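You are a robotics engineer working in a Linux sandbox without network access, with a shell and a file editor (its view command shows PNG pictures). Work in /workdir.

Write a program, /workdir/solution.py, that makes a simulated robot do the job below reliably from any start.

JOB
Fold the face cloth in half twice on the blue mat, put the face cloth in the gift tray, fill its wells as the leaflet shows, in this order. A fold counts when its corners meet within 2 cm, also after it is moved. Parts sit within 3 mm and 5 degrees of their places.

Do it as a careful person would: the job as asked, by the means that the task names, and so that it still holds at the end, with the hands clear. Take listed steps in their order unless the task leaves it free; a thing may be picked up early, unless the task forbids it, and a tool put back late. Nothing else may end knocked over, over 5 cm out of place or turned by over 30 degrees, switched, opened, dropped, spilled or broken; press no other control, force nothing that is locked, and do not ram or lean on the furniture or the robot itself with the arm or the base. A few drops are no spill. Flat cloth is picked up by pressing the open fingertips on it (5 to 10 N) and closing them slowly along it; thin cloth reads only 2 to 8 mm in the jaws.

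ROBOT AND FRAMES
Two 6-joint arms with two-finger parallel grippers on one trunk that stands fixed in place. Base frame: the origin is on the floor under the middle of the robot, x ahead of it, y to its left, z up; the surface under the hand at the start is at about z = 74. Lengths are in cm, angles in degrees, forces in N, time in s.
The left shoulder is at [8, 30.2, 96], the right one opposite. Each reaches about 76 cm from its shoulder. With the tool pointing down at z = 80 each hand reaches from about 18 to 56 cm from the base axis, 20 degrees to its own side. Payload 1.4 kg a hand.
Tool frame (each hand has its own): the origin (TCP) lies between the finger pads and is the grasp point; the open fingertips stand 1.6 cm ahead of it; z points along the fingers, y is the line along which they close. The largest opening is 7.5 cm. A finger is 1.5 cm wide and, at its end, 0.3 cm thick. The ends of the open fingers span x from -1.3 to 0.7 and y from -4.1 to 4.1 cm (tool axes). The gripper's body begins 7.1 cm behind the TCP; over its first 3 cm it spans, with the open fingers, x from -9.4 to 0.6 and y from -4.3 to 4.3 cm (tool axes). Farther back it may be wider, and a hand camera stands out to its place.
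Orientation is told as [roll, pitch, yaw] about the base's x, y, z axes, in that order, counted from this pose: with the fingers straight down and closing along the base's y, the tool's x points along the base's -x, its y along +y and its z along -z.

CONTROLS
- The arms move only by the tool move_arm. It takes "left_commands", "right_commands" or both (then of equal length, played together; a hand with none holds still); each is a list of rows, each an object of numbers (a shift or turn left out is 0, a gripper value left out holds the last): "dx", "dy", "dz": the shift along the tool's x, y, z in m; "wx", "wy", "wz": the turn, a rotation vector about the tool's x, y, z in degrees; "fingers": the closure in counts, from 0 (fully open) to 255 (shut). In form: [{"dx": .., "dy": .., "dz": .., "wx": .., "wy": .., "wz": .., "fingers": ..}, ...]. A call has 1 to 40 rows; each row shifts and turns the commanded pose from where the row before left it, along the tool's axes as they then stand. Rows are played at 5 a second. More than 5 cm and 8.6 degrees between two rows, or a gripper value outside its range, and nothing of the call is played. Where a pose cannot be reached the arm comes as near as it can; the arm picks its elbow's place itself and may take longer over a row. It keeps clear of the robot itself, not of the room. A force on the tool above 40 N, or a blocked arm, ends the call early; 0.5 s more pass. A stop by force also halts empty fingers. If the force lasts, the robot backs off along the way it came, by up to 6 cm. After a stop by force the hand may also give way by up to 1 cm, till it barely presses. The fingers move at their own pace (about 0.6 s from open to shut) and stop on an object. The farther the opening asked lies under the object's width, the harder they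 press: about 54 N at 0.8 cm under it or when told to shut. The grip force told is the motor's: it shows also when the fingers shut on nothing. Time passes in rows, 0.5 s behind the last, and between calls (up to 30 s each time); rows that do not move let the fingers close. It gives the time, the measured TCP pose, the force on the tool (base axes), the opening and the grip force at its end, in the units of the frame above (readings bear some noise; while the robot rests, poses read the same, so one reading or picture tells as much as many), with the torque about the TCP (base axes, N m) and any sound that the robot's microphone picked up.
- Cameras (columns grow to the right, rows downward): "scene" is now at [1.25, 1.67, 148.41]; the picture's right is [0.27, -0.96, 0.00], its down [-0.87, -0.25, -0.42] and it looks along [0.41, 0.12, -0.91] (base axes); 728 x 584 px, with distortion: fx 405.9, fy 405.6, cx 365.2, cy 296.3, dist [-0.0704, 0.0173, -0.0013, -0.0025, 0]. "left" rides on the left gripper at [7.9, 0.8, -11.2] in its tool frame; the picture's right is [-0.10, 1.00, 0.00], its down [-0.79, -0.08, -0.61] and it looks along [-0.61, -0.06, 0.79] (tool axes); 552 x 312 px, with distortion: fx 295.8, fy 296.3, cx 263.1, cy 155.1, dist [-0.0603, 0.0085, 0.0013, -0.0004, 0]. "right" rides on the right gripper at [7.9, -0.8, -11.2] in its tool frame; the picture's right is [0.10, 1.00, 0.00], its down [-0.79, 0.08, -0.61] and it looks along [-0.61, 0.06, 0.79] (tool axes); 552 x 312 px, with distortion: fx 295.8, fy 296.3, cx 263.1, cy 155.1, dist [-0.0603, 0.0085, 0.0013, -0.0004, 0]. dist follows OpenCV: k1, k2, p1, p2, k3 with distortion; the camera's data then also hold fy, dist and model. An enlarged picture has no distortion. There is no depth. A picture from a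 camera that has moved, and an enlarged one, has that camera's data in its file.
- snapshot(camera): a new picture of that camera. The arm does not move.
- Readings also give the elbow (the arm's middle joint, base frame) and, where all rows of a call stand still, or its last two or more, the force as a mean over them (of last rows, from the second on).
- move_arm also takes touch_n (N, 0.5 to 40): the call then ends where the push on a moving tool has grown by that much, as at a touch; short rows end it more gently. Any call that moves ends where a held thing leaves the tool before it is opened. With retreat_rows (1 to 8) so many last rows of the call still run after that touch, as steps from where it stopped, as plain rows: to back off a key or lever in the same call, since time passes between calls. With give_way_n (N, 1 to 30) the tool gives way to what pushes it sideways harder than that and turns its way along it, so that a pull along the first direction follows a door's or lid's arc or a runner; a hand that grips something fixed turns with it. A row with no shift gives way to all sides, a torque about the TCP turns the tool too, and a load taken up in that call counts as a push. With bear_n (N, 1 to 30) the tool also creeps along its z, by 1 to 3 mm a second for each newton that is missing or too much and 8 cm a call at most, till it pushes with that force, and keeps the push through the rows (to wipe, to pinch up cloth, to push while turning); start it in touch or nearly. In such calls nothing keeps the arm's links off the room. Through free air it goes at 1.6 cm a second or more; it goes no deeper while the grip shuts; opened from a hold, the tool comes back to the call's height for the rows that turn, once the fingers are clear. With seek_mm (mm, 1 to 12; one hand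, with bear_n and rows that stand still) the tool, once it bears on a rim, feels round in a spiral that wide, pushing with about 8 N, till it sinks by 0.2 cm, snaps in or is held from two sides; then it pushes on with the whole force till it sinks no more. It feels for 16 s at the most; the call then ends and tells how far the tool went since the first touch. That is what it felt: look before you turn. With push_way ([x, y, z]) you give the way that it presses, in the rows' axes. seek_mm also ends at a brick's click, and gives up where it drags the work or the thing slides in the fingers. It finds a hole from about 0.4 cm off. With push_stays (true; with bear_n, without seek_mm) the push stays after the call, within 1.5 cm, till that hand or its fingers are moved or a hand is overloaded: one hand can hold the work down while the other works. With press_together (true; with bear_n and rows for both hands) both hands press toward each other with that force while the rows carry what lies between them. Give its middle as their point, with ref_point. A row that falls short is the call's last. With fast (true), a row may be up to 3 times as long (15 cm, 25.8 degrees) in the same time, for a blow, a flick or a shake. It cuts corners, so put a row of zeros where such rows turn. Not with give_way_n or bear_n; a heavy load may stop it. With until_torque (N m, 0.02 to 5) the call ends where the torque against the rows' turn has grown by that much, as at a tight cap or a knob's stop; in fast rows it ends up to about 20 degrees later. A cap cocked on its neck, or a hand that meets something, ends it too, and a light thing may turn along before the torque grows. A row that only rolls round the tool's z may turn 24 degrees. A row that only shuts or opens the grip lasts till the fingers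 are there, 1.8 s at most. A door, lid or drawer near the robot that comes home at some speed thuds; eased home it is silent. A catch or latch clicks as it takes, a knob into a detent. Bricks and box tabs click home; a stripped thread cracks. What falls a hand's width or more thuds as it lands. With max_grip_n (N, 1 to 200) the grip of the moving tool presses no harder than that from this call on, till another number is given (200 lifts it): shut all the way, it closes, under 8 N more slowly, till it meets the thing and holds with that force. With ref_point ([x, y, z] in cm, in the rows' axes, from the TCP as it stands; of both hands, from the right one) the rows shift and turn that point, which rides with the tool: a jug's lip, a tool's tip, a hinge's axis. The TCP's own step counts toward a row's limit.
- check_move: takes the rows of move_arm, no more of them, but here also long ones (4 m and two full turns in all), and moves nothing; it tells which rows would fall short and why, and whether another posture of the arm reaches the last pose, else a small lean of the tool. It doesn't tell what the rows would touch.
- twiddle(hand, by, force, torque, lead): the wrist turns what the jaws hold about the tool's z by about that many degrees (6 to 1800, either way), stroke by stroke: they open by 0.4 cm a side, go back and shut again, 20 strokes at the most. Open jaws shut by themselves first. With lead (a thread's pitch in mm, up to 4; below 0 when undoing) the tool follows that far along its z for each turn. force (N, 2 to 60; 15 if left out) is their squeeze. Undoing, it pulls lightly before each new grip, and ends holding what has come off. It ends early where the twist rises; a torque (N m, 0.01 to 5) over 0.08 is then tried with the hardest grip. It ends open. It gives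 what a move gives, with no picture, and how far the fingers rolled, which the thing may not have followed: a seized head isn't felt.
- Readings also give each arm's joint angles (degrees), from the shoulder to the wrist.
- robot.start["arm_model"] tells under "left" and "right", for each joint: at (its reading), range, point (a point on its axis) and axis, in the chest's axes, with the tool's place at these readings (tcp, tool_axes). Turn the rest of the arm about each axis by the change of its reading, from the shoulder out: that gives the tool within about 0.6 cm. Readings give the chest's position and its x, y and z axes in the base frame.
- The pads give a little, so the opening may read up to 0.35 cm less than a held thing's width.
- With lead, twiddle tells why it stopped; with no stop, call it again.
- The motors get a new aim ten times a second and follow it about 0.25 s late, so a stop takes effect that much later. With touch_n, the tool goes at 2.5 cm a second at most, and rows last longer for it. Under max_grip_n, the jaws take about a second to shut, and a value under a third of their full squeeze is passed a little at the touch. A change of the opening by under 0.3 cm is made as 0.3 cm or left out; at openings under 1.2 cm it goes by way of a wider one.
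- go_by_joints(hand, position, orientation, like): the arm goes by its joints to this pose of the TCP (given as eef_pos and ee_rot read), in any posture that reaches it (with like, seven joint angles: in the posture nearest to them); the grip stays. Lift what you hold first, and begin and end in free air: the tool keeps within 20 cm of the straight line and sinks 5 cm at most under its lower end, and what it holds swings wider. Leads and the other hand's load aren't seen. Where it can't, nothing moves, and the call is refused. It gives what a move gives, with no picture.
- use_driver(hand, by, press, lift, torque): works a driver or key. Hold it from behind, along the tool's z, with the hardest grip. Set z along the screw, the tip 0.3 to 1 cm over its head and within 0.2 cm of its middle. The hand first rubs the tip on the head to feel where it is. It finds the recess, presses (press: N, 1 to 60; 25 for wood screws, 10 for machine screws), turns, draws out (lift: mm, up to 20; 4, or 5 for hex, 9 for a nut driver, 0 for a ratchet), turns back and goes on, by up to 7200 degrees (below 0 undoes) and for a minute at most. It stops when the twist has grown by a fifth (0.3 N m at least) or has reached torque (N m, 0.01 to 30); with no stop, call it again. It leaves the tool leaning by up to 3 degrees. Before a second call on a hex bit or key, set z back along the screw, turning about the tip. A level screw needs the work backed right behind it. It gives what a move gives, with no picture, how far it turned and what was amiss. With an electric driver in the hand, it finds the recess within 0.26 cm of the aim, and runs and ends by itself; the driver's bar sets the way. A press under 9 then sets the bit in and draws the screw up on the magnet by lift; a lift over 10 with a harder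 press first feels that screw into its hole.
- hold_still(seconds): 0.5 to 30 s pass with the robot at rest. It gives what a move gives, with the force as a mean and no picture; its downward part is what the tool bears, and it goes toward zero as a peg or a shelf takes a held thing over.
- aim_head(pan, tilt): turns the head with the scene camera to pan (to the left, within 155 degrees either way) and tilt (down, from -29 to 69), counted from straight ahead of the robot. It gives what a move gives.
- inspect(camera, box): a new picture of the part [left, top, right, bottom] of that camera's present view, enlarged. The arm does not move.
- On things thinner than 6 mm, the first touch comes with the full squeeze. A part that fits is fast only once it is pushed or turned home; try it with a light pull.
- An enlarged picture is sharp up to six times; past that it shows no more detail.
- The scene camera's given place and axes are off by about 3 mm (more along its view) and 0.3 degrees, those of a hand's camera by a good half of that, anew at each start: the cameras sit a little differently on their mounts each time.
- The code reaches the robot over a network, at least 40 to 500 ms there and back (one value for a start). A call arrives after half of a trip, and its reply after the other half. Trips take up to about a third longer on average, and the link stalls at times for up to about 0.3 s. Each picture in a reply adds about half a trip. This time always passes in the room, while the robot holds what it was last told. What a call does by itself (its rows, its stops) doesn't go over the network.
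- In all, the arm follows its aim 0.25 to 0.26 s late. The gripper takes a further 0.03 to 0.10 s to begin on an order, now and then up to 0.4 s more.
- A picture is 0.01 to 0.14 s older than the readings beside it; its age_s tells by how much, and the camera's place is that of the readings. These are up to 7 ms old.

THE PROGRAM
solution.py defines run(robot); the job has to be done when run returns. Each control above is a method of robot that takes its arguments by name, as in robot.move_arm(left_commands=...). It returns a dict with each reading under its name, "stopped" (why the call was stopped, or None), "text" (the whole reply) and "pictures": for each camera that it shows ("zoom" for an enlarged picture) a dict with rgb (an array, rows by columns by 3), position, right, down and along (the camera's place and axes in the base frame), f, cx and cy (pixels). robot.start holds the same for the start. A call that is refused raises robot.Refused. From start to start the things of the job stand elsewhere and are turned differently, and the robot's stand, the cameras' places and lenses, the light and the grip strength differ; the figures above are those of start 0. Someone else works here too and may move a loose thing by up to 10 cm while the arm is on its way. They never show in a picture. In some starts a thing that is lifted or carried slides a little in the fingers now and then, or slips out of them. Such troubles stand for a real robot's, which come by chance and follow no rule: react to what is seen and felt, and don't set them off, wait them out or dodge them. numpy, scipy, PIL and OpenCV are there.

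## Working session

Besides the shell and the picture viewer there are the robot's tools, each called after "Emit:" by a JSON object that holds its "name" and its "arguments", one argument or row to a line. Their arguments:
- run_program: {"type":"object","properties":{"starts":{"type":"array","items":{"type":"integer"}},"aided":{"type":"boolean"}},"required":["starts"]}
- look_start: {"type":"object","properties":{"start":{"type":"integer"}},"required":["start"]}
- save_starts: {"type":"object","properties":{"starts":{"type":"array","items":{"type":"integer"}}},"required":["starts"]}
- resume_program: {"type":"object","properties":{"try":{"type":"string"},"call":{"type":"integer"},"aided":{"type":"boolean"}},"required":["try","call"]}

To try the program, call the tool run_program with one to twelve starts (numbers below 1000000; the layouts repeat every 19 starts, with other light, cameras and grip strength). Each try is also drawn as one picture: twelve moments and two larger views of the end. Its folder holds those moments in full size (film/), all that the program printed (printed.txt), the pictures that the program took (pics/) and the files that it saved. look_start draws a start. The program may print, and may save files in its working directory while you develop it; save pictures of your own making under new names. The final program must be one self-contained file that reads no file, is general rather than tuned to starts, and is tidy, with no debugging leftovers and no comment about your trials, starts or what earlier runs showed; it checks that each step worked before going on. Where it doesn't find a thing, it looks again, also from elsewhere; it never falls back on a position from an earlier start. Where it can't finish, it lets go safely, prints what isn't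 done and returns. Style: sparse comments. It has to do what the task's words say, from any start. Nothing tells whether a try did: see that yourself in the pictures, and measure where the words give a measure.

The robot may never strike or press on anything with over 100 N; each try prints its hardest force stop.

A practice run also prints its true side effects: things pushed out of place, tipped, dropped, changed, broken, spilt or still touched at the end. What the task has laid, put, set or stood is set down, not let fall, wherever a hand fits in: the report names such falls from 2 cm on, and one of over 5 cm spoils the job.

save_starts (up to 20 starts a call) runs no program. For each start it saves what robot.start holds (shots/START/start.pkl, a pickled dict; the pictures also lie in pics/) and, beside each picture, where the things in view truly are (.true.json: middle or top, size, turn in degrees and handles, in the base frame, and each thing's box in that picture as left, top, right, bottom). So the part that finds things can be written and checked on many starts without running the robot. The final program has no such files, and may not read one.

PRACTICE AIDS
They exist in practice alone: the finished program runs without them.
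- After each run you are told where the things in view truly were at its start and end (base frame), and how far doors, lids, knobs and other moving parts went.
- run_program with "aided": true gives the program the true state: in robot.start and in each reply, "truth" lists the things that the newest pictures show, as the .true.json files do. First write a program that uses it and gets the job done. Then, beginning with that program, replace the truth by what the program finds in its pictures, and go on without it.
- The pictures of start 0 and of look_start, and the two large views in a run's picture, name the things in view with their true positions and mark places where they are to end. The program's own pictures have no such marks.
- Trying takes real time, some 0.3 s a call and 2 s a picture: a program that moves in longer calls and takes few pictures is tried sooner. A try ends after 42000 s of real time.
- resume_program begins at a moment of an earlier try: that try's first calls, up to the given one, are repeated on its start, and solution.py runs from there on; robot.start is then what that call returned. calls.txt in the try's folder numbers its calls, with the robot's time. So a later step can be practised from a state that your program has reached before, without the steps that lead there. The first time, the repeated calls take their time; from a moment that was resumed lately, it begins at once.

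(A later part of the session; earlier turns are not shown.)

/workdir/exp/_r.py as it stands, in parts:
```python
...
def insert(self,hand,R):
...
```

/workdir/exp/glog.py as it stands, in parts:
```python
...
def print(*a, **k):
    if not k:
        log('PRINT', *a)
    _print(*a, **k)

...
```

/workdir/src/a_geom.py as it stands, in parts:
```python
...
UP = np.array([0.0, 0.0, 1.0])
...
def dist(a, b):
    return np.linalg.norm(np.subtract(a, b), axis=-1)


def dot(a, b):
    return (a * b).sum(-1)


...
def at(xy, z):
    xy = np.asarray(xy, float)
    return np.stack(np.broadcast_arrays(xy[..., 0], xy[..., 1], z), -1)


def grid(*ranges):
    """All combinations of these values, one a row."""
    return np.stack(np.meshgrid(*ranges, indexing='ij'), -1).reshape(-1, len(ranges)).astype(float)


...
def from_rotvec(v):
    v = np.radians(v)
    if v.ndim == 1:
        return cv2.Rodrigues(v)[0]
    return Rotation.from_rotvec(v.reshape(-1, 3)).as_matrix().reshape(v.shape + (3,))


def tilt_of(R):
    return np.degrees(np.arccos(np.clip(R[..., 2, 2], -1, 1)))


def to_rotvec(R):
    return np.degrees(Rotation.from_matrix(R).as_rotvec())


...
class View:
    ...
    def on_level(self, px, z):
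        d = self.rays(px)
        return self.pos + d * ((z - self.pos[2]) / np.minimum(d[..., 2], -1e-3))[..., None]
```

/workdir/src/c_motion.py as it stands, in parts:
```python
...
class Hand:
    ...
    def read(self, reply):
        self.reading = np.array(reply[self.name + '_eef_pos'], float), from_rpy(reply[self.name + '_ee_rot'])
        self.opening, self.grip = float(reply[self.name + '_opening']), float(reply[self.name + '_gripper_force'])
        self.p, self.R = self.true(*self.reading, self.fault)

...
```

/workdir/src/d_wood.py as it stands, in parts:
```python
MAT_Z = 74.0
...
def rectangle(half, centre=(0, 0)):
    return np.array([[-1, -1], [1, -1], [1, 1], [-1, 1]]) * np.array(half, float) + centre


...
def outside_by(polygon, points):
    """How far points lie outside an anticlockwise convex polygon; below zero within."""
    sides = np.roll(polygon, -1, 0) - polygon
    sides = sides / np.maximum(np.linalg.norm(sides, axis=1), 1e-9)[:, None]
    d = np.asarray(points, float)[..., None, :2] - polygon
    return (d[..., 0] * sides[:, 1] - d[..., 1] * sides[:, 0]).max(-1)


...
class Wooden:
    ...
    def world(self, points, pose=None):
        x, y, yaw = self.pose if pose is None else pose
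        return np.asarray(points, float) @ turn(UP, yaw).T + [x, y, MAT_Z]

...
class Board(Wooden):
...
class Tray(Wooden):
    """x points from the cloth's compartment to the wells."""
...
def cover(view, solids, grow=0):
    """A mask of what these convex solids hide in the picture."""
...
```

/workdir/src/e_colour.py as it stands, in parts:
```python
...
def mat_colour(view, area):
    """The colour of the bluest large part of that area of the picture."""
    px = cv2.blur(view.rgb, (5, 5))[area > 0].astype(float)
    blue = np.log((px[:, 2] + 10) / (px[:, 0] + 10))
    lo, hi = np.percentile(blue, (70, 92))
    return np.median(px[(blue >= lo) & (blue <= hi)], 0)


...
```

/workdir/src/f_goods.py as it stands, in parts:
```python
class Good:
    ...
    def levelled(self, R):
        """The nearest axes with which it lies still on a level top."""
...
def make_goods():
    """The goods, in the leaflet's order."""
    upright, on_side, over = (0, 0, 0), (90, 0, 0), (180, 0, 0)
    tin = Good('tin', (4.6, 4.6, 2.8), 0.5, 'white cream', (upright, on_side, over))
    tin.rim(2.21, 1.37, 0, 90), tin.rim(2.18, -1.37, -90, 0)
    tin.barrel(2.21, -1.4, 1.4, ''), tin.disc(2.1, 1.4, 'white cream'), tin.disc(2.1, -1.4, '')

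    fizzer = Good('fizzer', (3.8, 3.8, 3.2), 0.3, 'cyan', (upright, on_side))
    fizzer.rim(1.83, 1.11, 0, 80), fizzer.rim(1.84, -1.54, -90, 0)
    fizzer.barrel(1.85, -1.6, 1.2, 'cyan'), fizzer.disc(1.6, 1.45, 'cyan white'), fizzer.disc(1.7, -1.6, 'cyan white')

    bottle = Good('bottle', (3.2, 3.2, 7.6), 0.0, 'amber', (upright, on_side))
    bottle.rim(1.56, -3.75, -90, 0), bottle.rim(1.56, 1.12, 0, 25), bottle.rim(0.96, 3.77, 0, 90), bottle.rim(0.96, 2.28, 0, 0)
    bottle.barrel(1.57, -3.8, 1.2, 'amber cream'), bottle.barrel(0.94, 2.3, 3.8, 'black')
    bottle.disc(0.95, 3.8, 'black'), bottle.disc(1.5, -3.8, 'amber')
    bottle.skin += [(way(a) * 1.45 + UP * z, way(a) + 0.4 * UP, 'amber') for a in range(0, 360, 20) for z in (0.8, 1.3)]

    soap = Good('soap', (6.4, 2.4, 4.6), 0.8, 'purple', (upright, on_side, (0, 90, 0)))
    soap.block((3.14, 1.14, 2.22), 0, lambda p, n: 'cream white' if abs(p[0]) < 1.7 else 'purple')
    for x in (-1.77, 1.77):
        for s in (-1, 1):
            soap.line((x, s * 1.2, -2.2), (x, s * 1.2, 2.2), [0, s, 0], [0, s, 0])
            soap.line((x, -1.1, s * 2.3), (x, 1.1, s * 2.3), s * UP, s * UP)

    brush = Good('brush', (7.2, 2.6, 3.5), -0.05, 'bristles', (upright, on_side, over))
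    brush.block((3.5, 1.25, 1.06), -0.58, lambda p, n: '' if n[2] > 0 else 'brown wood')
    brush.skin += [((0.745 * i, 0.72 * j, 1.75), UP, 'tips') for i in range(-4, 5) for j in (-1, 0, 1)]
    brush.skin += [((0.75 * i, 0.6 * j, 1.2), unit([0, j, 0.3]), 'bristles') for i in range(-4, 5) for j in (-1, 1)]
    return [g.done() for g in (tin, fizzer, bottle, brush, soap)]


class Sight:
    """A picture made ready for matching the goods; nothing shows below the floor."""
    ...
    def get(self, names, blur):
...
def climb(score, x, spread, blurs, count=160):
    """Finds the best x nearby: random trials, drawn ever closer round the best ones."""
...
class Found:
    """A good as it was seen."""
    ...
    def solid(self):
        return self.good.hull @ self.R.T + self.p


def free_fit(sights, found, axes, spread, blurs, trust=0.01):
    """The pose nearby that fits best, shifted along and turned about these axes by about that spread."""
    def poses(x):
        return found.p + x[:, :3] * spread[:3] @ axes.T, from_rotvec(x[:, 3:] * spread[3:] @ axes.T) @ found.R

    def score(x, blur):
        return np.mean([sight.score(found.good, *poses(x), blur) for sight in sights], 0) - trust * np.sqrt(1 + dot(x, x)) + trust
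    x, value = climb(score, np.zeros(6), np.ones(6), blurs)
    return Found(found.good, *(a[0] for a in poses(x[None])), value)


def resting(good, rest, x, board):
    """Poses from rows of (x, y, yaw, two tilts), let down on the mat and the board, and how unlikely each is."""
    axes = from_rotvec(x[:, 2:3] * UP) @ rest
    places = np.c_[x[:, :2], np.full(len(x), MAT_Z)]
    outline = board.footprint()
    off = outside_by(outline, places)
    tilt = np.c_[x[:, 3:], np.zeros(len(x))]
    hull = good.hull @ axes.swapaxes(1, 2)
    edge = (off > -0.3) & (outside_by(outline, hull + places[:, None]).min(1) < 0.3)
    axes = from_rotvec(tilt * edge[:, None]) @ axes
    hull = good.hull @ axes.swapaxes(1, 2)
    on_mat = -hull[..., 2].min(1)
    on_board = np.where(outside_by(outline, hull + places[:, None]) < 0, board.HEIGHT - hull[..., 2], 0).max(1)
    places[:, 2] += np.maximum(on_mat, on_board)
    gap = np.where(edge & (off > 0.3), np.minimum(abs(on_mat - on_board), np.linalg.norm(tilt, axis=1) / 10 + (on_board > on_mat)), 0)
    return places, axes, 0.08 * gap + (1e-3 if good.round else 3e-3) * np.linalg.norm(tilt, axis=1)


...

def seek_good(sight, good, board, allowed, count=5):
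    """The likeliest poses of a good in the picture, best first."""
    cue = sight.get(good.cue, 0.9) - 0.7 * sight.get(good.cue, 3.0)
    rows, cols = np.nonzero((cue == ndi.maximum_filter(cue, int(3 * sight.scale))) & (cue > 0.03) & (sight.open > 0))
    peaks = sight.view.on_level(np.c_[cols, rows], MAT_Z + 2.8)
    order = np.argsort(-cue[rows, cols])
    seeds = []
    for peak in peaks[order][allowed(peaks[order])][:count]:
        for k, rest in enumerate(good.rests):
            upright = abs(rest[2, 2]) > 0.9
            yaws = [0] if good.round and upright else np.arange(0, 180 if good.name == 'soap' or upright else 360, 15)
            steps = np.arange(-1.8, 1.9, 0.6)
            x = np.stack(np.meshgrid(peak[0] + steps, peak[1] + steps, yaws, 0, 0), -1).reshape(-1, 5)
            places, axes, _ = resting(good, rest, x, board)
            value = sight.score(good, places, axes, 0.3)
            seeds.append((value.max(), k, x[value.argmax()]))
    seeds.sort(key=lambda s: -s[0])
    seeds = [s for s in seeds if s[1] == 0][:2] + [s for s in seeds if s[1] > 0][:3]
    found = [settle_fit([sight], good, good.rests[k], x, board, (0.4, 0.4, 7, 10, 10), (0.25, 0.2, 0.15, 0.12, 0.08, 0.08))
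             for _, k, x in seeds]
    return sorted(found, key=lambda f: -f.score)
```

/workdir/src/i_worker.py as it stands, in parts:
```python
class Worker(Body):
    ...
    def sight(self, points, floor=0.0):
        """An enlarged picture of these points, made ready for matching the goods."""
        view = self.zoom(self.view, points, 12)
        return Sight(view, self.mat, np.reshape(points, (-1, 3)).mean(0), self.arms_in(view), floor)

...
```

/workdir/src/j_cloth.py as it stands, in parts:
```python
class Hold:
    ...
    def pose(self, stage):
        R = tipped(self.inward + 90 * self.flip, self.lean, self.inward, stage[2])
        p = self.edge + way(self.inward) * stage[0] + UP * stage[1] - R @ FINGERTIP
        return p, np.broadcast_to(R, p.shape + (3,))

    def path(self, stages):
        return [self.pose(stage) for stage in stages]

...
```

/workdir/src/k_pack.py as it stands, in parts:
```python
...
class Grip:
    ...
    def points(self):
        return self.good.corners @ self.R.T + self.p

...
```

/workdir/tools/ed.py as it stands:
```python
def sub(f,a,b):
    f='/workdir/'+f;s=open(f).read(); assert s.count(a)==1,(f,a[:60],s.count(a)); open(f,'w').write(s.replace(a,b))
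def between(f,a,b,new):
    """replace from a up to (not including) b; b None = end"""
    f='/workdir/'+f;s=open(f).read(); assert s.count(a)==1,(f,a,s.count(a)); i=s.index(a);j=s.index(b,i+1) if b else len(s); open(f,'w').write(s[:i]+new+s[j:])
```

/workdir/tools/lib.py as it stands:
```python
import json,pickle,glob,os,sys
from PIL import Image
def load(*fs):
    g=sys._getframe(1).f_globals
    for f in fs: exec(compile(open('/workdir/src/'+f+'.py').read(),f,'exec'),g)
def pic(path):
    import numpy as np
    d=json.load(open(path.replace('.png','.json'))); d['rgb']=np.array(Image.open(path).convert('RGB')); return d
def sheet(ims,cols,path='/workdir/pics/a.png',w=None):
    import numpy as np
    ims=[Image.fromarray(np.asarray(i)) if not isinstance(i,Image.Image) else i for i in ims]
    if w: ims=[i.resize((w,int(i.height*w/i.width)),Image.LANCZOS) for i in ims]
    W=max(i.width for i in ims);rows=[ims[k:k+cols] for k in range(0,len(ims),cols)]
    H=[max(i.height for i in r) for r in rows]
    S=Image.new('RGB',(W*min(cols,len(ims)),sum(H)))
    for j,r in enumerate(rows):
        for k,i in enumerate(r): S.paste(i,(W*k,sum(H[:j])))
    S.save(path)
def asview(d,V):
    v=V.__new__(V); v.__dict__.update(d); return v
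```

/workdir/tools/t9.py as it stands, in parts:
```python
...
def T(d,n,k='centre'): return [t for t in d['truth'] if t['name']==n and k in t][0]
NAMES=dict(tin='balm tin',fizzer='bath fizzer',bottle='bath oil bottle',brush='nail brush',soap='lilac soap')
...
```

```bash
cd /workdir; cat src/j_cloth.py
```

```text
class Hold:
    """A hand at a point of the cloth's edge, or at many. A stage is: run in from that point, height, tip, opening."""

    def __init__(self, hand, flip, lean, edge, inward, floor=MAT_Z):
        self.hand, self.flip, self.lean = hand, flip, lean
        self.edge, self.inward = at(edge, floor), inward

    def moved(self, edge, inward, floor=MAT_Z):
        return Hold(self.hand, self.flip, self.lean, edge, inward, floor)

    def pose(self, stage):
        R = tipped(self.inward + 90 * self.flip, self.lean, self.inward, stage[2])
        p = self.edge + way(self.inward) * stage[0] + UP * stage[1] - R @ FINGERTIP
        return p, np.broadcast_to(R, p.shape + (3,))

    def path(self, stages):
        return [self.pose(stage) for stage in stages]

    def ease(self, room, stages):
        ease = np.full(self.edge.shape[:-1] or 1, 1.8)
        for stage in stages:
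            p, R = self.pose(stage)
            left = ease > 0
            if left.any():
                ease[left] = np.minimum(ease[left], room.ease(self.hand, p.reshape(-1, 3)[left], R.reshape(-1, 3, 3)[left], stage[3]))
        return ease


class Pinch:
    """The inner finger stands on the cloth at this depth, and the outer one slides in from beside the edge."""

    def __init__(self, depth, tip, press):
        self.depth, self.tip, self.press = depth, tip, press
        self.opening = (depth + 0.9) / way(tip)[0]
        self.stages = [self.stage(self.opening), self.stage(0.4, 4)]

    def stage(self, opening, lift=0):
        half = way(self.tip) * opening / 2
        return self.depth - half[0], 0.1 + half[1] + lift, self.tip, opening


def way_out(stage, toward, opening):
    """From a stage out over the held edge, so that it falls that way, and up."""
    return [(stage[0] + toward * run, stage[1] + rise, stage[2] + toward * tip, opening)
            for run, rise, tip in ((0, 0, 0), (2.7, 3.5, 8), (3.7, 7.4, 25))]


class Folder:
    """Spreads the cloth, folds it twice and puts it in the tray."""
    CORNER, END, STACK = Pinch(3.2, 0, 7), Pinch(4.3, 4, 9), Pinch(6.0, 10, 9)
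    INSET, END_FROM_CREASE, END_SHIFT, STRIPE = 2.0, 8.95, 0.15, 10.7
    # The second fold draws the outer layer in. For that, the first leaves the top layer askew, its two corners ahead by these.
    SKEW, LEEWAY = 0.9, np.array([-0.8, 0.7])
    HANG = [(2, 17, 25, 0.4)] + [(-4, 28.4, 25, 0.4)] * 4
    LAY = [(-3, 25.9, 25, 0.4), (3.5, 21.9, 25, 0.4), (15.5, 9.9, 25, 0.4)]
    BACK = [(12, 10, 25, 0.4), (7, 6, 25, 0.4), (2.8, 2.6, 25, 0.4)]
    DROP = way_out((2.4, 1.7, 25), -1, 3.0)
    END_UP = [(7, 4.3, 0, 0.8), (13.8, 8.5, -10, 0.8)]
    END_DOWN = [(-8.4, 6.5, -25, 0.8), (-5.2, 4, -25, 0.8), (-5.6, 4, -25, 0.8)]
    END_DROP = way_out((-5.2, 3, -25), 1, 4.3)
    STACK_UP = [(8, 4.5, 25, 1.2), (11, 9, 25, 1.2), (12, 15.5, 25, 1.2)]
    STACK_DOWN = [(14, 15, 25, 1.2), (14, 9.5, 25, 1.2), (10.5, 6.5, 25, 1.2), (8, 4.5, 25, 1.2)]
    STACK_DROP = way_out((6, 2.2, 25), -1, 5.0)

    def __init__(self, worker):
        self.worker, self.room = worker, worker.room
        self.ahead, self.side, self.seen = 0.0, 1, None
        self.ways = list(product(worker.hands, (1, -1), (0, 15, 30, -15)))

    def mask(self, view, area, in_tray=False):
        w = self.worker
        hidden = cover(view, [w.board.box()] + [w.tray.box()] * (not in_tray) + [f.solid() for f in w.found.values()], 2)
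        shown = cover(view, [at(area, MAT_Z)]) & cover(view, [at(w.mat_area, MAT_Z)]) & ~(hidden | w.arms_in(view))
        return cloth_mask(view, w.mat, shown, in_tray)

    def outline(self, round_about=None, levels=(CLOTH_TOP,), in_tray=False):
        """The cloth's outline, from an enlarged picture of that area or of where it is found."""
        w = self.worker
        if round_about is None:
            view = w.snap()
            self.seen = self.mask(view, rectangle(((w.back - w.mat_front) / 2, 55), ((w.back + w.mat_front) / 2, 15)))
            round_about = outline_of(view, self.seen)
            if not len(round_about):
                raise Mishap('the cloth is not to be seen')
        low, high = round_about[:, :2].min(0) - 3, round_about[:, :2].max(0) + 3
        low[0] = max(low[0], w.mat_front + 0.3)
        area = rectangle((high - low) / 2, (high + low) / 2)
        view = w.zoom(w.view, at(area, MAT_Z + 1))
        return outline_of(view, self.mask(view, area, in_tray), levels)

    def quad(self, layers, length, round_about=None):
        """The corners of the folded cloth, if it lies square with about that length."""
        levels = CLOTH_TOP + np.array([0, 0.8 * (layers - 1)]) + Tray.FLOOR * (round_about is not None)
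        quad = quad_of(self.outline(round_about, levels, round_about is not None), self.ahead)
        if quad is None or abs(dist(quad, np.roll(quad, -1, 0)) - [CLOTH_SIDE / 2, length] * 2).max() > 2.6:
            raise Mishap('the folded cloth does not lie square')
        self.ahead = heading(quad[2] - quad[1]) - 90
        return quad

    def unmoved(self):
        """Whether what shows of the cloth's rim is where it was seen."""
        w, view = self.worker, self.worker.snap()
        cloth, mat = cloth_and_mat(view, w.mat)
        clear = w.arms_in(view) == 0
        inside = clear & ndi.binary_erosion(self.seen, iterations=3)
        return (mat > np.maximum(cloth, 0.4))[inside].sum() < 30 + 0.03 * inside.sum()

    def hover(self, hold, pinch):
        w = self.worker
        w.jaws([hold.hand], pinch.opening)
        w.travel(hold.hand, *hold.pose(pinch.stage(pinch.opening, 4)))

    def pinch(self, hold, pinch):
        w, hand = self.worker, hold.hand
        above, R = hold.pose(pinch.stage(pinch.opening))
        w.go(hand, above + UP * 1.3)
        w.settle([hand])
        push = dict(bear_n=pinch.press, push_way=(R.T @ -UP).tolist())
        w.stay(hand, 7, may_stop=True, **dict(push, bear_n=3.0))
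        w.stay(hand, 7, may_stop=True, **push)
        shift = hand.p - above
        openings = np.r_[np.linspace(pinch.opening, 0, 9)[1:], 0, 0]
        lagging = np.r_[pinch.opening, openings[:-1]]
        w.move({hand: [(hold.pose(pinch.stage(a))[0] + shift, hand.R, b) for a, b in zip(openings, lagging)]}, may_stop=True, **push)
        if hand.opening > 1.4 or hand.grip < 5:
            w.jaws([hand], 0)
        w.go(hand, hand.p + UP * 1.5)
        if hand.opening < 0.15:
            raise Mishap('the %s fingers did not catch the cloth' % hand.name)

    def grasp(self, holds, pinch):
        for hold in holds:
            self.hover(hold, pinch)
        if not self.unmoved():
            raise Mishap('the cloth was moved')
        for hold in holds:
            self.pinch(hold, pinch)

    def carry(self, holds, stages, step=1.5):
        self.worker.move({hold.hand: hold.path(stages) for hold in holds}, step=step)
        if any(hold.hand.opening < 0.15 for hold in holds):
            raise Mishap('the cloth slipped from the fingers')

    def let_go(self, holds, stages):
        w, hands = self.worker, [hold.hand for hold in holds]
        self.carry(holds, stages[:1])
        w.jaws(hands, stages[0][3])
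        self.carry(holds, stages[1:], 2)
        w.park(*hands)

    def corner_holds(self, right, left):
        """For each hand, the ways to hold its corner by the edge that runs to the other one."""
        w = self.worker
        return [[Hold(hand, hand.side, lean, corner.p + way(yaw)[:2] * self.INSET, yaw - 90 * hand.side) for lean in leans]
                for hand, corner, yaw, leans in ((w.right, right, right.ahead, (20, 30, 10, 38)), (w.left, left, left.behind, (10, 20, 0, 30)))]

    def apart(self, *holds):
        """The gap between the two hands as they pinch."""
        one, other = (Room.BALLS[:, :3] @ R.T + p for p, R in (hold.pose(self.CORNER.stage(0.4)) for hold in holds))
        return (dist(one[:, None], other) - Room.BALLS[:, 3:] - Room.BALLS[:, 3]).min()

    def plan_corners(self, outline):
        """Holds on two corners of one edge, or else a shift that the cloth needs first."""
        shifts = at(grid(np.arange(-10, 11, 2), np.arange(-10, 11, 2)), 0)
        cost = np.linalg.norm(shifts, axis=1) / 8 - np.minimum(self.gaps(at(outline[::8], MAT_Z) + shifts[:, None]), 4) / 2
        corners = [corner for corner in corners_of(outline) if corner.flaw < 2.2]
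        pairs = [(a, b) for a in corners for b in corners if a is not b and a.flaw + b.flaw < 3.3
                 and 23 < (b.run - a.run) % (0.2 * len(outline)) < 33 and a.p[1] < b.p[1]]
        still, plans = len(shifts) // 2, []
        for pair in sorted(pairs, key=lambda pair: pair[0].flaw + pair[1].flaw)[:3]:
            ways = self.corner_holds(*pair)
            ease = np.array([[hold.moved(hold.edge + shifts, hold.inward).ease(self.room, self.CORNER.stages) for hold in some]
                             for some in ways])
            both = [(min(ease[0, i, still], ease[1, j, still], self.apart(a, b) - 1.5, 1.0) - (i + j) / 50, [a, b])
                    for (i, a), (j, b) in product(*map(enumerate, ways))]
            fit, holds = max(both, key=lambda option: option[0])
            if fit > 0.45 or ease[..., still].max(1).min() > 0.5:
                return holds, None, None
            total = cost - 2 * ease.max(1).min(0)
            plans.append((total.min(), total.argmin(), pair[ease[..., still].max(1).argmin()].p))
        if plans:
            _, best, near = min(plans, key=lambda plan: plan[0])
        else:
            best, near = cost.argmin(), outline[self.room.gap(at(outline, MAT_Z)[:, None]).argmin()]
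        return None, shifts[best], near

    def gaps(self, rims):
        return np.minimum(self.room.gap(rims, far=5.0), rims[..., 0].min(-1) - self.worker.mat_front + 1)

    def tug(self, outline, near, shift):
        """Drags the cloth by a pinch a little way in from that point."""
        w = self.worker
        inward = unit(outline.mean(0) - near)
        spot = at(near + 7.5 * inward, MAT_Z + 1.2)
        x = grid(heading(inward) + np.array([0, 180, 25, -25, 155, 205]), (0, 15, 30))
        R = grip_axes(*x.T)
        p = spot - R @ FINGERTIP
        ease = np.array([np.minimum(self.room.ease(hand, p, R, 6.0), self.room.ease(hand, p + shift, R, 6.0)) for hand in w.hands])
        side, best = np.unravel_index(np.minimum(ease, 1.5).argmax(), ease.shape)
        hand, p, R = w.hands[side], p[best], R[best]
        w.jaws([hand], 6.0)
        w.travel(hand, p + UP * 6, R)
        w.go(hand, p + UP * 0.6, touch_n=14, may_stop=True)
        w.stay(hand, 8, bear_n=5.0, push_way=(R.T @ -UP).tolist())
        w.jaws([hand], 0)
        start = hand.p + UP * 1.0
        w.move({hand: [(start, R), (start + shift, R)]}, step=1.5)
        w.jaws([hand], 5.0)
        w.go(hand, hand.p + UP * 7)
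        w.park(hand)

    def edge_hold(self, hand, lean, origin, ahead):
        """A hand at its end of the edge that has its middle at origin."""
        return Hold(hand, -hand.side, lean, origin + way(ahead + 90)[..., :2] * hand.side * (CLOTH_SIDE / 2 - self.INSET), ahead)

    def tray_holds(self, hold, middle):
        """The four ways to lay the cloth in the tray; middle is from the held edge to its middle, along and across."""
        tray = self.worker.tray
        inward = tray.pose[2] + 90 * np.arange(4)
        return hold.moved(tray.world(Tray.COMPARTMENT) - turn(UP, inward) @ at(middle, 0), inward, MAT_Z + Tray.FLOOR)

    def plan_spread(self, holds):
        """Where to lay the cloth out so that all later steps are in reach: its near edge's middle, heading, leans, and the end to fold over."""
        w, room = self.worker, self.room
        x = grid(np.arange(max(27, w.mat_front + 4.5), 39, 1.5), np.arange(-2, 38, 0.75), np.arange(-18, 19, 6))
        rim = along(rectangle((8.5, CLOTH_SIDE / 2), (8.5, 0)), 1.5)[0]
        gaps = self.gaps(at(x[:, None, :2], MAT_Z) + at(rim, 0) @ turn(UP, x[:, 2]).swapaxes(1, 2))
        x, gaps = (a[gaps > min(1.5, gaps.max() - 0.5)] for a in (x, gaps))
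        leans, stages = (10, 20, 30), [self.HANG[-1], self.LAY[-1]] + self.DROP
        first = np.array([[self.edge_hold(hold.hand, lean, x[:, :2], x[:, 2]).ease(room, stages) - abs(lean - hold.lean) / 40
                           for lean in leans] for hold in holds])
        keep = np.argsort(-first.max(1).min(0) - np.minimum(gaps, 3.5) / 2)[:300]
        x, gaps, first, scores = x[keep], gaps[keep], first[..., keep], []
        for side in (1, -1):
            def end(side, run):
                return x[:, :2] + (way(x[:, 2]) * run + way(x[:, 2] + 90) * side * CLOTH_SIDE / 2)[:, :2], x[:, 2] - 90 * side
            second = [self.second_ease(Hold(*how, *end(side, 4.5)), end(-side, 4.5)[0]) for how in self.ways]
            third = [self.stack_ease(Hold(*how, *end(-side, 7)), (7.5, 0)).max(0) for how in self.ways]
            ease = np.array([*first.max(1), np.max(second, 0), np.max(third, 0)])
            scores.append(ease.min(0) + 0.1 * ease.sum(0) + np.minimum(gaps, 3.5) / 2 - abs(x[:, 2]) / 60 - x[:, 0] / 60 + 0.15 * side)
        other, best = np.unravel_index(np.argmax(scores), np.shape(scores))
        return x[best, :2], x[best, 2], [leans[e[:, best].argmax()] for e in first], 1 - 2 * other

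    def fold_once(self):
        """Hangs the cloth by two corners, lays over half of it down, and brings those corners back onto the other two."""
        w = self.worker
        for _ in range(4):
            outline = self.outline()
            holds, shift, near = self.plan_corners(outline)
            if holds:
                break
            self.tug(outline, near, shift)
        else:
            raise Mishap('two corners of the cloth could not be got at')
        origin, ahead, leans, self.side = self.plan_spread(holds)
        hands, leeway = [hold.hand for hold in holds], self.LEEWAY[::-self.side]

        def edge():
            return [self.edge_hold(hand, lean, origin, ahead) for hand, lean in zip(hands, leans)]
        self.grasp(holds, self.CORNER)
        self.carry(holds, [self.CORNER.stage(0.4, 6.5)], 2.5)
        w.settle(hands, 0.3, 1)
        self.carry(edge(), self.HANG, 2.5)
        self.carry(edge(), self.LAY)
        corners = self.laid_corners(origin, ahead)
        self.ahead = heading(corners[1] - corners[0]) - 90
        origin, ahead = self.advanced(corners.mean(0) - way(self.ahead + 90)[:2] * self.side * self.SKEW, self.ahead, leeway)
        self.carry(edge(), self.BACK)
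        w.settle(hands, 0.2, 2)
        for _ in range(2):
            leads = self.corner_leads(corners)
            if leads is None or abs(leads - leeway).max() < 0.35:
                break
            origin, ahead = self.advanced(origin, ahead, 0.8 * (leeway - leads).clip(-1.5, 1.5))
            self.carry(edge(), self.BACK[-1:])
            w.settle(hands, 0.15, 2)
        self.let_go(edge(), self.DROP)

    def laid_corners(self, origin, ahead):
        """The right and the left corner that lie on the mat."""
        area = origin + rectangle((5, 15), (2, 0)) @ turn(UP, ahead)[:2, :2].T
        found = [corner for corner in corners_of(self.outline(area)) if corner.flaw < 3]
        ends = [origin + way(ahead + 90 * side)[:2] * CLOTH_SIDE / 2 for side in (-1, 1)]
        corners = np.array([min((corner.p for corner in found), key=lambda p: dist(p, end), default=origin) for end in ends])
        if dist(corners, ends).max() > 5 or abs(dist(*corners) - CLOTH_SIDE) > 1.3:
            raise Mishap('the cloth did not lie out flat')
        return corners

    def advanced(self, origin, ahead, shifts):
        """An edge's middle and heading after its right and left corner have gone ahead by these."""
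        return origin + way(ahead)[:2] * shifts.mean(), ahead - np.degrees((shifts[1] - shifts[0]) / CLOTH_SIDE)

    def corner_leads(self, corners):
        """How far the two held corners would come to lie ahead of these, told by the stripe on the top layer."""
        w, out = self.worker, way(self.ahead)
        view = w.zoom(w.view, [at(corners, MAT_Z) + out * run for run in (-3, 17)])
        shares = colour_shares(view, w.mat)
        return edge_offsets(view, shares['cream'] + shares['white'], shares['purple'], corners + out[:2] * self.STRIPE, out, MAT_Z + 2)

    def second_ease(self, hold, goal):
        return np.minimum(hold.ease(self.room, self.END.stages + self.END_UP[-1:]),
                          hold.moved(goal, hold.inward).ease(self.room, self.END_DOWN[:1] + self.END_DROP)) - abs(hold.lean) / 60

    def fold_twice(self):
        """Brings one end over onto the other."""
        w, quad = self.worker, self.quad(2, CLOTH_SIDE)
        start, goal = (quad[j] + unit(quad[k] - quad[j]) * self.END_FROM_CREASE for k, j in ((3, 2), (0, 1))[::self.side])
        goal = goal + way(self.ahead)[:2] * self.END_SHIFT
        hold = max((Hold(*how, start, self.ahead - 90 * self.side) for how in self.ways),
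                   key=lambda hold: min(self.second_ease(hold, goal)[0], 1.2 - abs(hold.lean) / 60) + 0.1 * hold.flip * self.side)
        self.grasp([hold], self.END)
        over = hold.moved(goal, hold.inward)
        w.move({hold.hand: hold.path(self.END_UP) + over.path(self.END_DOWN)}, step=1.5)
        w.settle([hold.hand], 0.2, 2)
        self.let_go([over], self.END_DROP)

    def stack_ease(self, hold, middle):
        there = self.tray_holds(hold, middle).ease(self.room, self.STACK_DOWN[:2] + self.STACK_DROP)
        return np.minimum(hold.ease(self.room, self.STACK.stages + self.STACK_UP[-1:]), there[:, None]) - abs(hold.lean) / 60

    def to_tray(self):
        """Lifts the folded cloth by its open end and drags it down into the tray."""
        w, quad = self.worker, np.roll(self.quad(4, CLOTH_SIDE / 2), self.side - 1, 0)
        edge, inward = quad[:2].mean(0), heading(quad[1] - quad[0]) + 90
        middle = turn(UP, -inward)[:2, :2] @ (quad.mean(0) - edge) + [1.7, 0]

        def scores(hold):
            turns = wrap(self.tray_holds(hold, middle).inward - inward)
            return np.minimum(self.stack_ease(hold, middle)[:, 0], 1.2 - abs(hold.lean) / 60) - abs(turns) / 600
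        hold = max((Hold(*how, edge, inward) for how in self.ways), key=lambda hold: scores(hold).max())
        hand = hold.hand
        self.grasp([hold], self.STACK)
        self.carry([hold], self.STACK_UP)
        w.settle([hand], 0.3, 1)
        for _ in range(3):
            before, there, best = w.tray.box(), self.tray_holds(hold, middle), scores(hold).argmax()
            over = hold.moved(there.edge[best], there.inward[best], there.edge[best, 2])
            hanging = over.pose(self.STACK_DOWN[0])
            w.move({hand: list(zip(*hand.kin.arc(hand.aim, hanging, 4))) + [hanging] * 3}, step=2.5)
            w.find_tray()
            if dist(before, w.tray.box()).max() < 0.6:
                break
        self.carry([over], self.STACK_DOWN[1:])
        self.let_go([over], self.STACK_DROP)
        self.ahead, w.cloth_packed = over.inward + 90, True
```

```bash
cd /workdir; cat tools/ed.py tools/fake.py tools/t9.py tools/t35.py; ls tools data runs | tr '\n' ' '
```

```text
def sub(f,a,b):
    f='/workdir/'+f;s=open(f).read(); assert s.count(a)==1,(f,a[:60],s.count(a)); open(f,'w').write(s.replace(a,b))
def between(f,a,b,new):
    """replace from a up to (not including) b; b None = end"""
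    f='/workdir/'+f;s=open(f).read(); assert s.count(a)==1,(f,a,s.count(a)); i=s.index(a);j=s.index(b,i+1) if b else len(s); open(f,'w').write(s[:i]+new+s[j:])
"""Offline stand-in: a Worker filled from a saved survey, with no robot behind it."""
import sys; sys.path.insert(0,'/workdir/tools')
exec(open('/workdir/tools/t9.py').read().split("if __name__")[0])
load('b_kin','c_motion','g_clothsee','h_room','i_worker','j_cloth','k_pack')
GOODS=make_goods()
class Robot:
    def __init__(s,n): s.start=pickle.load(open(f'/workdir/shots/{n}/start.pkl','rb'));s.rows=0;s.calls=0
    def move_arm(s,left_commands=None,right_commands=None,**k):
        s.calls+=1;s.rows+=len(left_commands or right_commands);out={'stopped':None}
        for r in (left_commands or [])+(right_commands or []):
            assert np.linalg.norm([r.get(k,0) for k in('dx','dy','dz')])<.05 and np.linalg.norm([r.get(k,0) for k in('wx','wy','wz')])<8.6,r
        for h in s.w.hands: out.update({h.name+'_eef_pos':h.order[0],h.name+'_ee_rot':to_rpy(h.order[1]),h.name+'_gripper_force':20,h.name+'_opening':max(h.width,.4)})
        return out
def worker(n):
    d=pickle.load(open(f'/workdir/data/survey{n}.pkl','rb'));r=Robot(n);w=r.w=Worker(r);w.d=d
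    r.aim_head=lambda **k:0;w.snap=lambda h=None:asview(d['scene'],View);w.look()
    w.find_wooden=lambda kind,known=None:kind(d['wood'][kind is Board]);w.find_tray();w.find_board()
    f='/workdir/data/found%d.pkl'%n
    if not os.path.exists(f):
        S=Sight(asview(d['goods'],View),w.mat,at(w.board.pose,74));o={}
        for g in GOODS:
            x=seek_good(S,g,w.board,lambda p:(p[:,0]>12)&(p[:,0]<58)&(p[:,1]<82)&(p[:,1]>24))[0];o[g.name]=(x.p,x.R,x.score,0,0)
        pickle.dump(o,open(f,'wb'))
    w.found={}
    for g in GOODS:
        p,R,s,rest,x=pickle.load(open(f,'rb'))[g.name];w.found[g.name]=F=Found(g,p,R,s);F.rest,F.x=rest,x;w.room.put(g.name,[F.solid()])
    return w
if __name__=='__main__':
  for n in range(19):
    w=worker(n);t=time.time();w.park();w.snap=lambda h=None:None;w.fingers_in=lambda *a:None;o=[]
    for h in w.hands:
        def st(hand,view,hid):
            cam=hand.p+hand.R@CAMERA;hand.looks.append(0);o.append('%s r%d d%d z%d'%(hand.name[0],hand.kin.chain(hand.p,hand.R)[0][5],dist(cam,w.tray.world([8,0,0])),cam[2]-74))
        w.sight_tray=st;w.calibrate(h)
    print(n,*o,sep=' | ',end=' ');print(w.robot.rows,'%.1fs'%(time.time()-t))
import sys,time; sys.path.insert(0,'tools')
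from lib import *
load('a_geom','d_wood','e_colour','f_goods'); np.set_printoptions(precision=1,suppress=True,linewidth=200)
def T(d,n,k='centre'): return [t for t in d['truth'] if t['name']==n and k in t][0]
NAMES=dict(tin='balm tin',fizzer='bath fizzer',bottle='bath oil bottle',brush='nail brush',soap='lilac soap')
def draw(im,v,f,col=(255,0,0)):
    g=f.good;eye=(v.pos-f.p)@f.R;a,b=(((eye-g.points)*n).sum(-1)>0 for n in(g.one,g.other));vis=np.where(g.smooth,a^b,a|b)
    for q in v.project(g.points[vis]@f.R.T+f.p): cv2.circle(im,tuple(np.round(q*8).astype(int)),10,col,-1,cv2.LINE_AA,3)
    for c,w in g.paints.items():
        if c=='tips':
            for q in v.project(g.spots[w]@f.R.T+f.p): cv2.circle(im,tuple(np.round(q*8).astype(int)),12,(0,160,0),-1,cv2.LINE_AA,3)
if __name__=='__main__':
  G=make_goods();ims=[]
  for n in eval(sys.argv[1]):
    d=pickle.load(open(f'data/survey{n}.pkl','rb')); v=asview(d['scene'],View);z=asview(d['goods'],View)
    mat=mat_colour(v,cover(v,[np.c_[rectangle((18,35),(42,20)),np.full(4,74)]]))
    bd=Board(d['wood'][1]);off=bd.pose[:2]-T(d,'goods board')['centre'][:2]
    S=Sight(z,mat,at(bd.pose,74));t0=time.time();o=[]
    for g in G:
        F=seek_good(S,g,bd,lambda p:(p[:,0]>12)&(p[:,0]<58)&(p[:,1]<82)&(p[:,1]>24));f=F[0];t=T(d,NAMES[g.name])
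        other=max([x.score for x in F if dist(x.p,f.p)>2 or x.rest is not f.rest]+[0])
        s1=f.score
        if NAMES[g.name] in d:
            zz=asview(d[NAMES[g.name]],View);S2=Sight(zz,mat,f.p)
            f=settle_fit([S2],g,f.rest,f.x,bd,(.2,.2,3,6,6),(.15,.1,.08,.06,.04,.04,.04))
            im=zz.rgb.copy();draw(im,zz,f);h,w=im.shape[:2];r=int(min(h,w)*.34);ims.append(im[h//2-r:h//2+r,w//2-r:w//2+r])
        o.append('%s %s t%d/%d %.2f(%.2f)>%.2f'%(g.name[:2],str((f.p-t['centre']-at(off,0))*10).replace('.',',')[1:-1].replace('  ',' '),np.degrees(np.arccos(min(1,f.R[2,2]))),t['tilt'],s1,other,f.score))
    print(n,' | '.join(o),'%.0fs'%(time.time()-t0))
  sheet(ims[:20],5,w=290)
exec(open("/workdir/tools/fake.py").read().split("\nif __name__")[0])
np.set_printoptions(precision=1,suppress=True,linewidth=200,sign=' ')
G={g.name:g for g in GOODS};ims=[];FINE=Packer.FINE;last=None
for f in sum([sorted(glob.glob('/workdir/%s/g*feel.pkl'%r)) for r in sys.argv[1:]],[]):
    d=pickle.load(open(f,'rb'));v=asview(d['view'],View);T=Tray(d['tray']);g=G[d['name']];held=Found(g,*d['before'])
    if dist(held.p,T.well(d['name']))>10: last=None;continue
    k=int(f[-12:-9]);fresh=os.path.exists(f.replace('%03d_feel'%k,'%03d_pick'%(k-1)))
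    if fresh: last=d['R'].T@(held.p-d['p']),d['R'].T@held.R
    if last is None: continue
    held=Found(g,d['p']+d['R']@last[0],d['R']@last[1])
    fing=[s@d['R'].T+d['p'] for s in finger_solids(d['o'])]
    oth=[Found(o,T.well(o.name)+UP*o.size[2]/2,turn(UP,T.pose[2]+90)).solid() for o in GOODS[:GOODS.index(g)]]
    hid=cover(v,fing+oth+[T.world(grid((-14.7,1.7),(-8.2,8.2),(.5,4.)))],4)|cover(v,[Found(g,*d['seen']).solid()],2)
    o=place_camera(v,T,hid,(.6,.4))
    if o is None: print(f[-14:],'none');continue
    u=v.shifted(o[0]);S=Sight(v,d['mat'],held.p,cover(v,fing,5))
    tr=d['truth']['gift tray'];t=d['truth'][NAMES[g.name]];true=(np.array(t['centre'])-tr['centre'])@turn(UP,tr['yaw']+90)+[0,0,1.4]
    look=unit(at(v.R[:,2],0))@turn(UP,T.pose[2]);M=np.array([look,np.cross(UP,look),UP])
    def err(F): return 10*M@(T.local(u.pos+u.R@v.R.T@(F.p-v.pos))-true)
    a=free_fit([S],held,d['R'],np.array([.15,.08,.25,.2,.4,.3]),FINE);b=Found(g,*d['seen'])
    print(f[-14:-9],'%-6s'%g.name,d['view']['rgb'].shape[0] and 'dn%2.0f'%np.degrees(np.arcsin(-unit(held.p-v.pos)[2])),o[0],'prior',err(held),'%.2f'%S.score(g,held.p[None],held.R[None],.05)[0],'shift',err(a),'%.2f'%a.score,)
    im=v.rgb.copy();draw(im,v,a);draw(im,v,held,(0,255,0));c=v.project(held.p).astype(int);ims.append(im[max(0,c[1]-90):c[1]+90,c[0]-100:c[0]+100])
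sheet([ims[i] for i in (0,1,3,5,7,9,11,13,-1)],3,w=500)
data: cal21.pkl cal27.pkl cal29.pkl cal31.pkl cal37.pkl cal45.pkl calfit.pkl found0.pkl found1.pkl found10.pkl found11.pkl found12.pkl found13.pkl found14.pkl found15.pkl found16.pkl found17.pkl found18.pkl found2.pkl found3.pkl found4.pkl found5.pkl found6.pkl found7.pkl found8.pkl found9.pkl r022 r023 r025 steps1.pkl steps3.pkl survey0.pkl survey1.pkl survey10.pkl survey11.pkl survey12.pkl survey13.pkl survey14.pkl survey15.pkl survey16.pkl survey17.pkl survey18.pkl survey2.pkl survey3.pkl survey4.pkl survey5.pkl survey6.pkl survey7.pkl survey8.pkl survey9.pkl  runs: 002_start1 003_start0 004_start0 005_start0 006_start8 007_start8 008_start8 009_start8 010_start8 011_start0 011_start1 011_start2 011_start3 011_start4 011_start5 011_start6 011_start7 011_start8 011_start9 012_start10 012_start11 012_start12 012_start13 012_start14 012_start15 012_start16 012_start17 012_start18 013_start21 013_start27 013_start29 013_start31 013_start37 013_start45 014_start0 014_start1 014_start12 014_start13 014_start4 014_start8 015_start0 015_start1 015_start12 015_start13 015_start4 015_start8 016_start0 016_start1 016_start12 016_start13 016_start4 016_start8 017_start0 018_start0 019_start0 019_start1 019_start12 019_start13 019_start3 019_start7 020_start1 021_start1 022_start1 023_start1 024_start1 024_start3 025_start1  tools: build.sh cl.py ed.py fake.py g.py lib.py mk.sh plan.py res.sh sh.py t1.py t10.py t11.py t12.py t13.py t14.py t15.py t16.py t17.py t18.py t19.py t2.py t20.py t21.py t22.py t23.py t24.py t25.py t26.py t27.py t28.py t29.py t3.py t30.py t31.py t32.py t33.py t34.py t35.py t36.py t37.py t4.py t5.py t6.py t7.py t8.py t9.py 
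```

```bash
cd /workdir; cp -r src old/src_1229_09; cat > /tmp/e1.py <<'E'
import sys; sys.path.insert(0,'/workdir/tools')
from ed import *
F='src/f_goods.py'
sub(F,"(4.6, 4.6, 2.8), 0.5,","(4.6, 4.6, 2.8), 0.85,")
sub(F,"(3.8, 3.8, 3.2), 0.3,","(3.8, 3.8, 3.2), 0.65,")
sub(F,"(7.2, 2.6, 3.5), -0.05,","(7.2, 2.6, 3.5), 0.3,")
between(F,"def resting(","def seek_good",'''class Ground:
    """How high above the mat the things are on which a good may lie."""
    CELL, LOW = 0.1, np.array([0.0, -70.0])

    def __init__(self, board, tray, cloth_packed):
        compartment = tray.HEIGHT + 0.4 if cloth_packed else tray.FLOOR
        parts = [(board, board.OUTLINE, board.HEIGHT), (tray, tray.OUTLINE, tray.HEIGHT), (tray, tray.INLAY, tray.FOAM),
                 (tray, rectangle((9.5, 9.5), tray.COMPARTMENT[:2]), compartment)]
        self.exact = np.zeros((1700, 900), np.float32)
        for thing, outline, height in parts + [(tray, well, tray.FLOOR) for well in tray.WELLS.values()]:
            cv2.fillConvexPoly(self.exact, self.cells(thing.world(at(outline, 0))), height)
        self.least, self.most = cv2.erode(self.exact, np.ones((7, 7))), cv2.dilate(self.exact, np.ones((7, 7)))

    def cells(self, points):
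        return np.round((points[..., :2] - self.LOW) / self.CELL).clip(0, [899, 1699]).astype(np.int32)

    def under(self, points, heights):
        cells = self.cells(points)
        return heights[cells[..., 1], cells[..., 0]]

    def rest(self, good, rest, x):
        """Poses from rows of (x, y, yaw, two tilts), let down on the ground, and how unlikely each is."""
        places, axes, tilt = at(x[:, :2], MAT_Z), from_rotvec(x[:, 2:3] * UP) @ rest, at(x[:, 3:], 0)
        low = self.under(places, self.least)
        uneven = self.under(good.hull @ axes.swapaxes(1, 2) + places[:, None], self.most).max(1) > low
        axes = from_rotvec(tilt * uneven[:, None]) @ axes
        hull = good.hull @ axes.swapaxes(1, 2)
        heights = self.under(hull + places[:, None], self.exact)
        on_low = low - hull[..., 2].min(1)
        on_high = np.where(heights > low[:, None], heights - hull[..., 2], 0).max(1)
        gap = np.minimum(abs(on_low - on_high), np.linalg.norm(tilt, axis=1) / 10 + (on_high > on_low))
        gap *= uneven & (self.under(places, self.most) == low)
        places[:, 2] += np.maximum(on_low, on_high)
        return places, axes, 0.08 * gap + (1e-3 if good.round else 3e-3) * np.linalg.norm(tilt, axis=1)


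def settle_fit(sight, good, rest, x, ground, spread, blurs):
    def score(x, blur):
        places, axes, odd = ground.rest(good, rest, x)
        return sight.score(good, places, axes, blur) - odd - 0.06 * (rest[2, 2] < 0.9)
    x, value = climb(score, x, spread, blurs)
    places, axes, _ = ground.rest(good, rest, x[None])
    return Found(good, places[0], axes[0], value)


def refit(sight, found, ground, spread, blurs):
    rest = found.good.levelled(found.R)
    return settle_fit(sight, found.good, rest, np.r_[found.p[:2], 0, to_rotvec(found.R @ rest.T)[:2]], ground, spread, blurs)


''')
between(F,"def seek_good",None,'''def seek_good(sight, good, ground, area):
    """The likeliest pose of a good within that outline."""
    cue = sight.get(good.cue, 0.9) - 0.7 * sight.get(good.cue, 3.0)
    rows, cols = np.nonzero((cue == ndi.maximum_filter(cue, int(3 * sight.scale))) & (cue > 0.03) & (sight.open > 0))
    peaks = sight.view.on_level(np.c_[cols, rows], MAT_Z + 2.8)[np.argsort(-cue[rows, cols])]
    seeds, steps = [], np.arange(-1.8, 1.9, 0.6)
    for peak in peaks[outside_by(area, peaks) < 0][:5]:
        for k, rest in enumerate(good.rests):
            upright = abs(rest[2, 2]) > 0.9
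            yaws = [0] if good.round and upright else np.arange(0, 180 if good.name == 'soap' or upright else 360, 15)
            x = grid(peak[0] + steps, peak[1] + steps, yaws, [0], [0])
            value = sight.score(good, *ground.rest(good, rest, x)[:2], 0.3)
            seeds.append((value.max(), k, x[value.argmax()]))
    seeds.sort(key=lambda seed: -seed[0])
    seeds = [seed for seed in seeds if seed[1] == 0][:2] + [seed for seed in seeds if seed[1] > 0][:3]
    found = [settle_fit(sight, good, good.rests[k], x, ground, (0.4, 0.4, 7, 10, 10), (0.25, 0.2, 0.15, 0.12, 0.08, 0.08))
             for _, k, x in seeds]
    return max(found, key=lambda one: one.score, default=None)
''')
sub(F,"def free_fit(sights, found, axes, spread, blurs, trust=0.01):","def free_fit(sight, found, axes, spread, blurs):")
sub(F,"np.mean([sight.score(found.good, *poses(x), blur) for sight in sights], 0) - trust * np.sqrt(1 + dot(x, x)) + trust","sight.score(found.good, *poses(x), blur) - 0.01 * (np.sqrt(1 + dot(x, x)) - 1)")
sub(F,'''        return found.p + x[:, :3] * spread[:3] @ axes.T, from_rotvec(x[:, 3:] * spread[3:] @ axes.T) @ found.R
''','''        x = x * spread
        return found.p + x[:, :3] @ axes.T, from_rotvec(x[:, 3:] @ axes.T) @ found.R
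''')
E
python3 /tmp/e1.py; cat > tools/t38.py <<'E'
import sys,time; sys.path.insert(0,'tools')
exec(open('/workdir/tools/t9.py').read().split("if __name__")[0])
G=make_goods()
for n in eval(sys.argv[1]):
    d=pickle.load(open(f'data/survey{n}.pkl','rb')); v=asview(d['scene'],View);z=asview(d['goods'],View)
    mat=mat_colour(v,cover(v,[np.c_[rectangle((18,35),(42,20)),np.full(4,74)]]))
    bd=Board(d['wood'][1]);off=bd.pose[:2]-T(d,'goods board')['centre'][:2];t0=time.time();gr=Ground(bd,Tray(d['wood'][0]),False)
    S=Sight(z,mat,at(bd.pose,74));o=[]
    for g in G:
        f=seek_good(S,g,gr,rectangle((23,29),(35,53)));t=T(d,NAMES[g.name])
        S2=Sight(z,mat,at(bd.pose,74),cover(z,[f.solid()],6));f2=seek_good(S2,g,gr,rectangle((23,45),(35,40)))
        o.append('%s e%.0f t%d/%d %.2f(%.2f)'%(g.name[:2],10*dist(f.p-at(off,0),t['centre']),tilt_of(f.R),t['tilt'],f.score,f2.score if f2 else 0))
    print(n,' | '.join(o),'%.0fs'%(time.time()-t0))
E
python3 tools/t38.py 'range(10)' > /tmp/a.txt & python3 tools/t38.py 'range(10,19)' > /tmp/b.txt; wait; cat /tmp/a.txt /tmp/b.txt
```

```text
0 ti e1 t0/0 1.27(0.85) | fi e2 t0/0 1.29(0.84) | bo e1 t0/0 1.20(0.47) | br e3 t7/8 0.97(0.79) | so e2 t0/0 1.12(0.51) 14s
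1 ti e2 t0/0 1.26(0.87) | fi e0 t0/0 1.33(0.32) | bo e1 t0/0 1.14(0.46) | br e2 t10/10 1.10(0.70) | so e1 t1/0 1.14(0.53) 11s
2 ti e1 t0/0 1.25(0.78) | fi e1 t0/0 1.26(0.76) | bo e1 t0/0 1.26(0.57) | br e2 t0/0 1.13(0.85) | so e1 t0/0 1.18(0.56) 12s
3 ti e0 t19/21 1.26(0.87) | fi e1 t17/20 1.27(0.34) | bo e0 t0/0 1.16(0.46) | br e1 t0/0 1.19(0.65) | so e1 t0/0 1.13(0.62) 11s
4 ti e2 t0/0 1.28(0.88) | fi e1 t0/0 1.31(0.73) | bo e2 t0/0 1.14(0.38) | br e1 t0/0 1.13(0.89) | so e1 t0/0 1.11(0.55) 11s
5 ti e2 t0/0 1.27(0.90) | fi e1 t17/19 1.28(0.83) | bo e3 t0/0 1.15(0.37) | br e3 t0/0 1.07(0.77) | so e1 t0/0 1.12(0.60) 11s
6 ti e2 t0/0 1.31(0.90) | fi e2 t0/0 1.30(0.81) | bo e2 t0/0 1.11(0.39) | br e2 t0/0 1.13(0.59) | so e0 t0/0 1.08(0.50) 14s
7 ti e1 t0/0 1.29(0.98) | fi e1 t17/21 1.24(0.72) | bo e1 t0/0 1.23(0.29) | br e3 t16/10 1.04(0.76) | so e1 t0/0 1.12(0.63) 12s
8 ti e1 t0/0 1.15(0.71) | fi e2 t27/32 1.21(0.76) | bo e1 t0/0 1.13(0.00) | br e1 t6/9 1.15(0.65) | so e3 t11/13 1.12(0.81) 10s
9 ti e1 t0/0 1.27(0.79) | fi e1 t19/21 1.24(0.71) | bo e1 t0/0 1.20(0.43) | br e2 t0/0 1.21(1.02) | so e3 t11/13 1.21(0.51) 14s
10 ti e1 t0/0 1.31(0.81) | fi e1 t0/0 1.27(0.75) | bo e0 t0/0 1.23(0.79) | br e6 t18/10 0.99(0.74) | so e0 t0/0 1.03(0.57) 12s
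11 ti e1 t0/0 1.29(0.80) | fi e1 t0/0 1.30(0.66) | bo e1 t0/0 1.19(0.23) | br e2 t0/0 1.14(0.72) | so e1 t0/0 1.11(0.52) 10s
12 ti e1 t0/0 1.26(0.79) | fi e1 t22/23 1.26(0.78) | bo e0 t0/0 1.21(0.63) | br e2 t0/0 1.09(0.80) | so e1 t0/0 1.03(0.56) 12s
13 ti e2 t0/0 1.21(0.86) | fi e3 t0/0 1.30(0.67) | bo e2 t90/90 0.87(0.26) | br e4 t0/0 1.08(0.84) | so e0 t90/90 1.24(0.49) 10s
14 ti e1 t14/16 1.23(0.89) | fi e2 t0/0 1.30(0.77) | bo e1 t0/0 1.21(0.46) | br e2 t7/9 1.19(0.69) | so e1 t90/90 1.18(0.76) 12s
15 ti e2 t0/0 1.27(0.86) | fi e1 t0/0 1.28(0.22) | bo e2 t0/0 1.13(0.46) | br e2 t0/0 1.21(0.68) | so e2 t0/0 1.16(0.61) 11s
16 ti e2 t0/0 1.29(0.85) | fi e2 t0/0 1.32(0.78) | bo e2 t0/0 1.15(0.00) | br e2 t9/9 1.16(0.77) | so e1 t0/0 1.19(0.61) 12s
17 ti e1 t0/0 1.27(0.80) | fi e1 t19/23 1.18(0.79) | bo e1 t0/0 1.15(0.43) | br e2 t0/0 1.18(0.64) | so e0 t0/0 1.30(0.55) 11s
18 ti e0 t15/17 1.27(0.99) | fi e1 t23/24 1.29(0.72) | bo e1 t0/0 1.09(0.35) | br e2 t0/0 1.17(0.84) | so e2 t12/14 1.28(0.63) 12s
```

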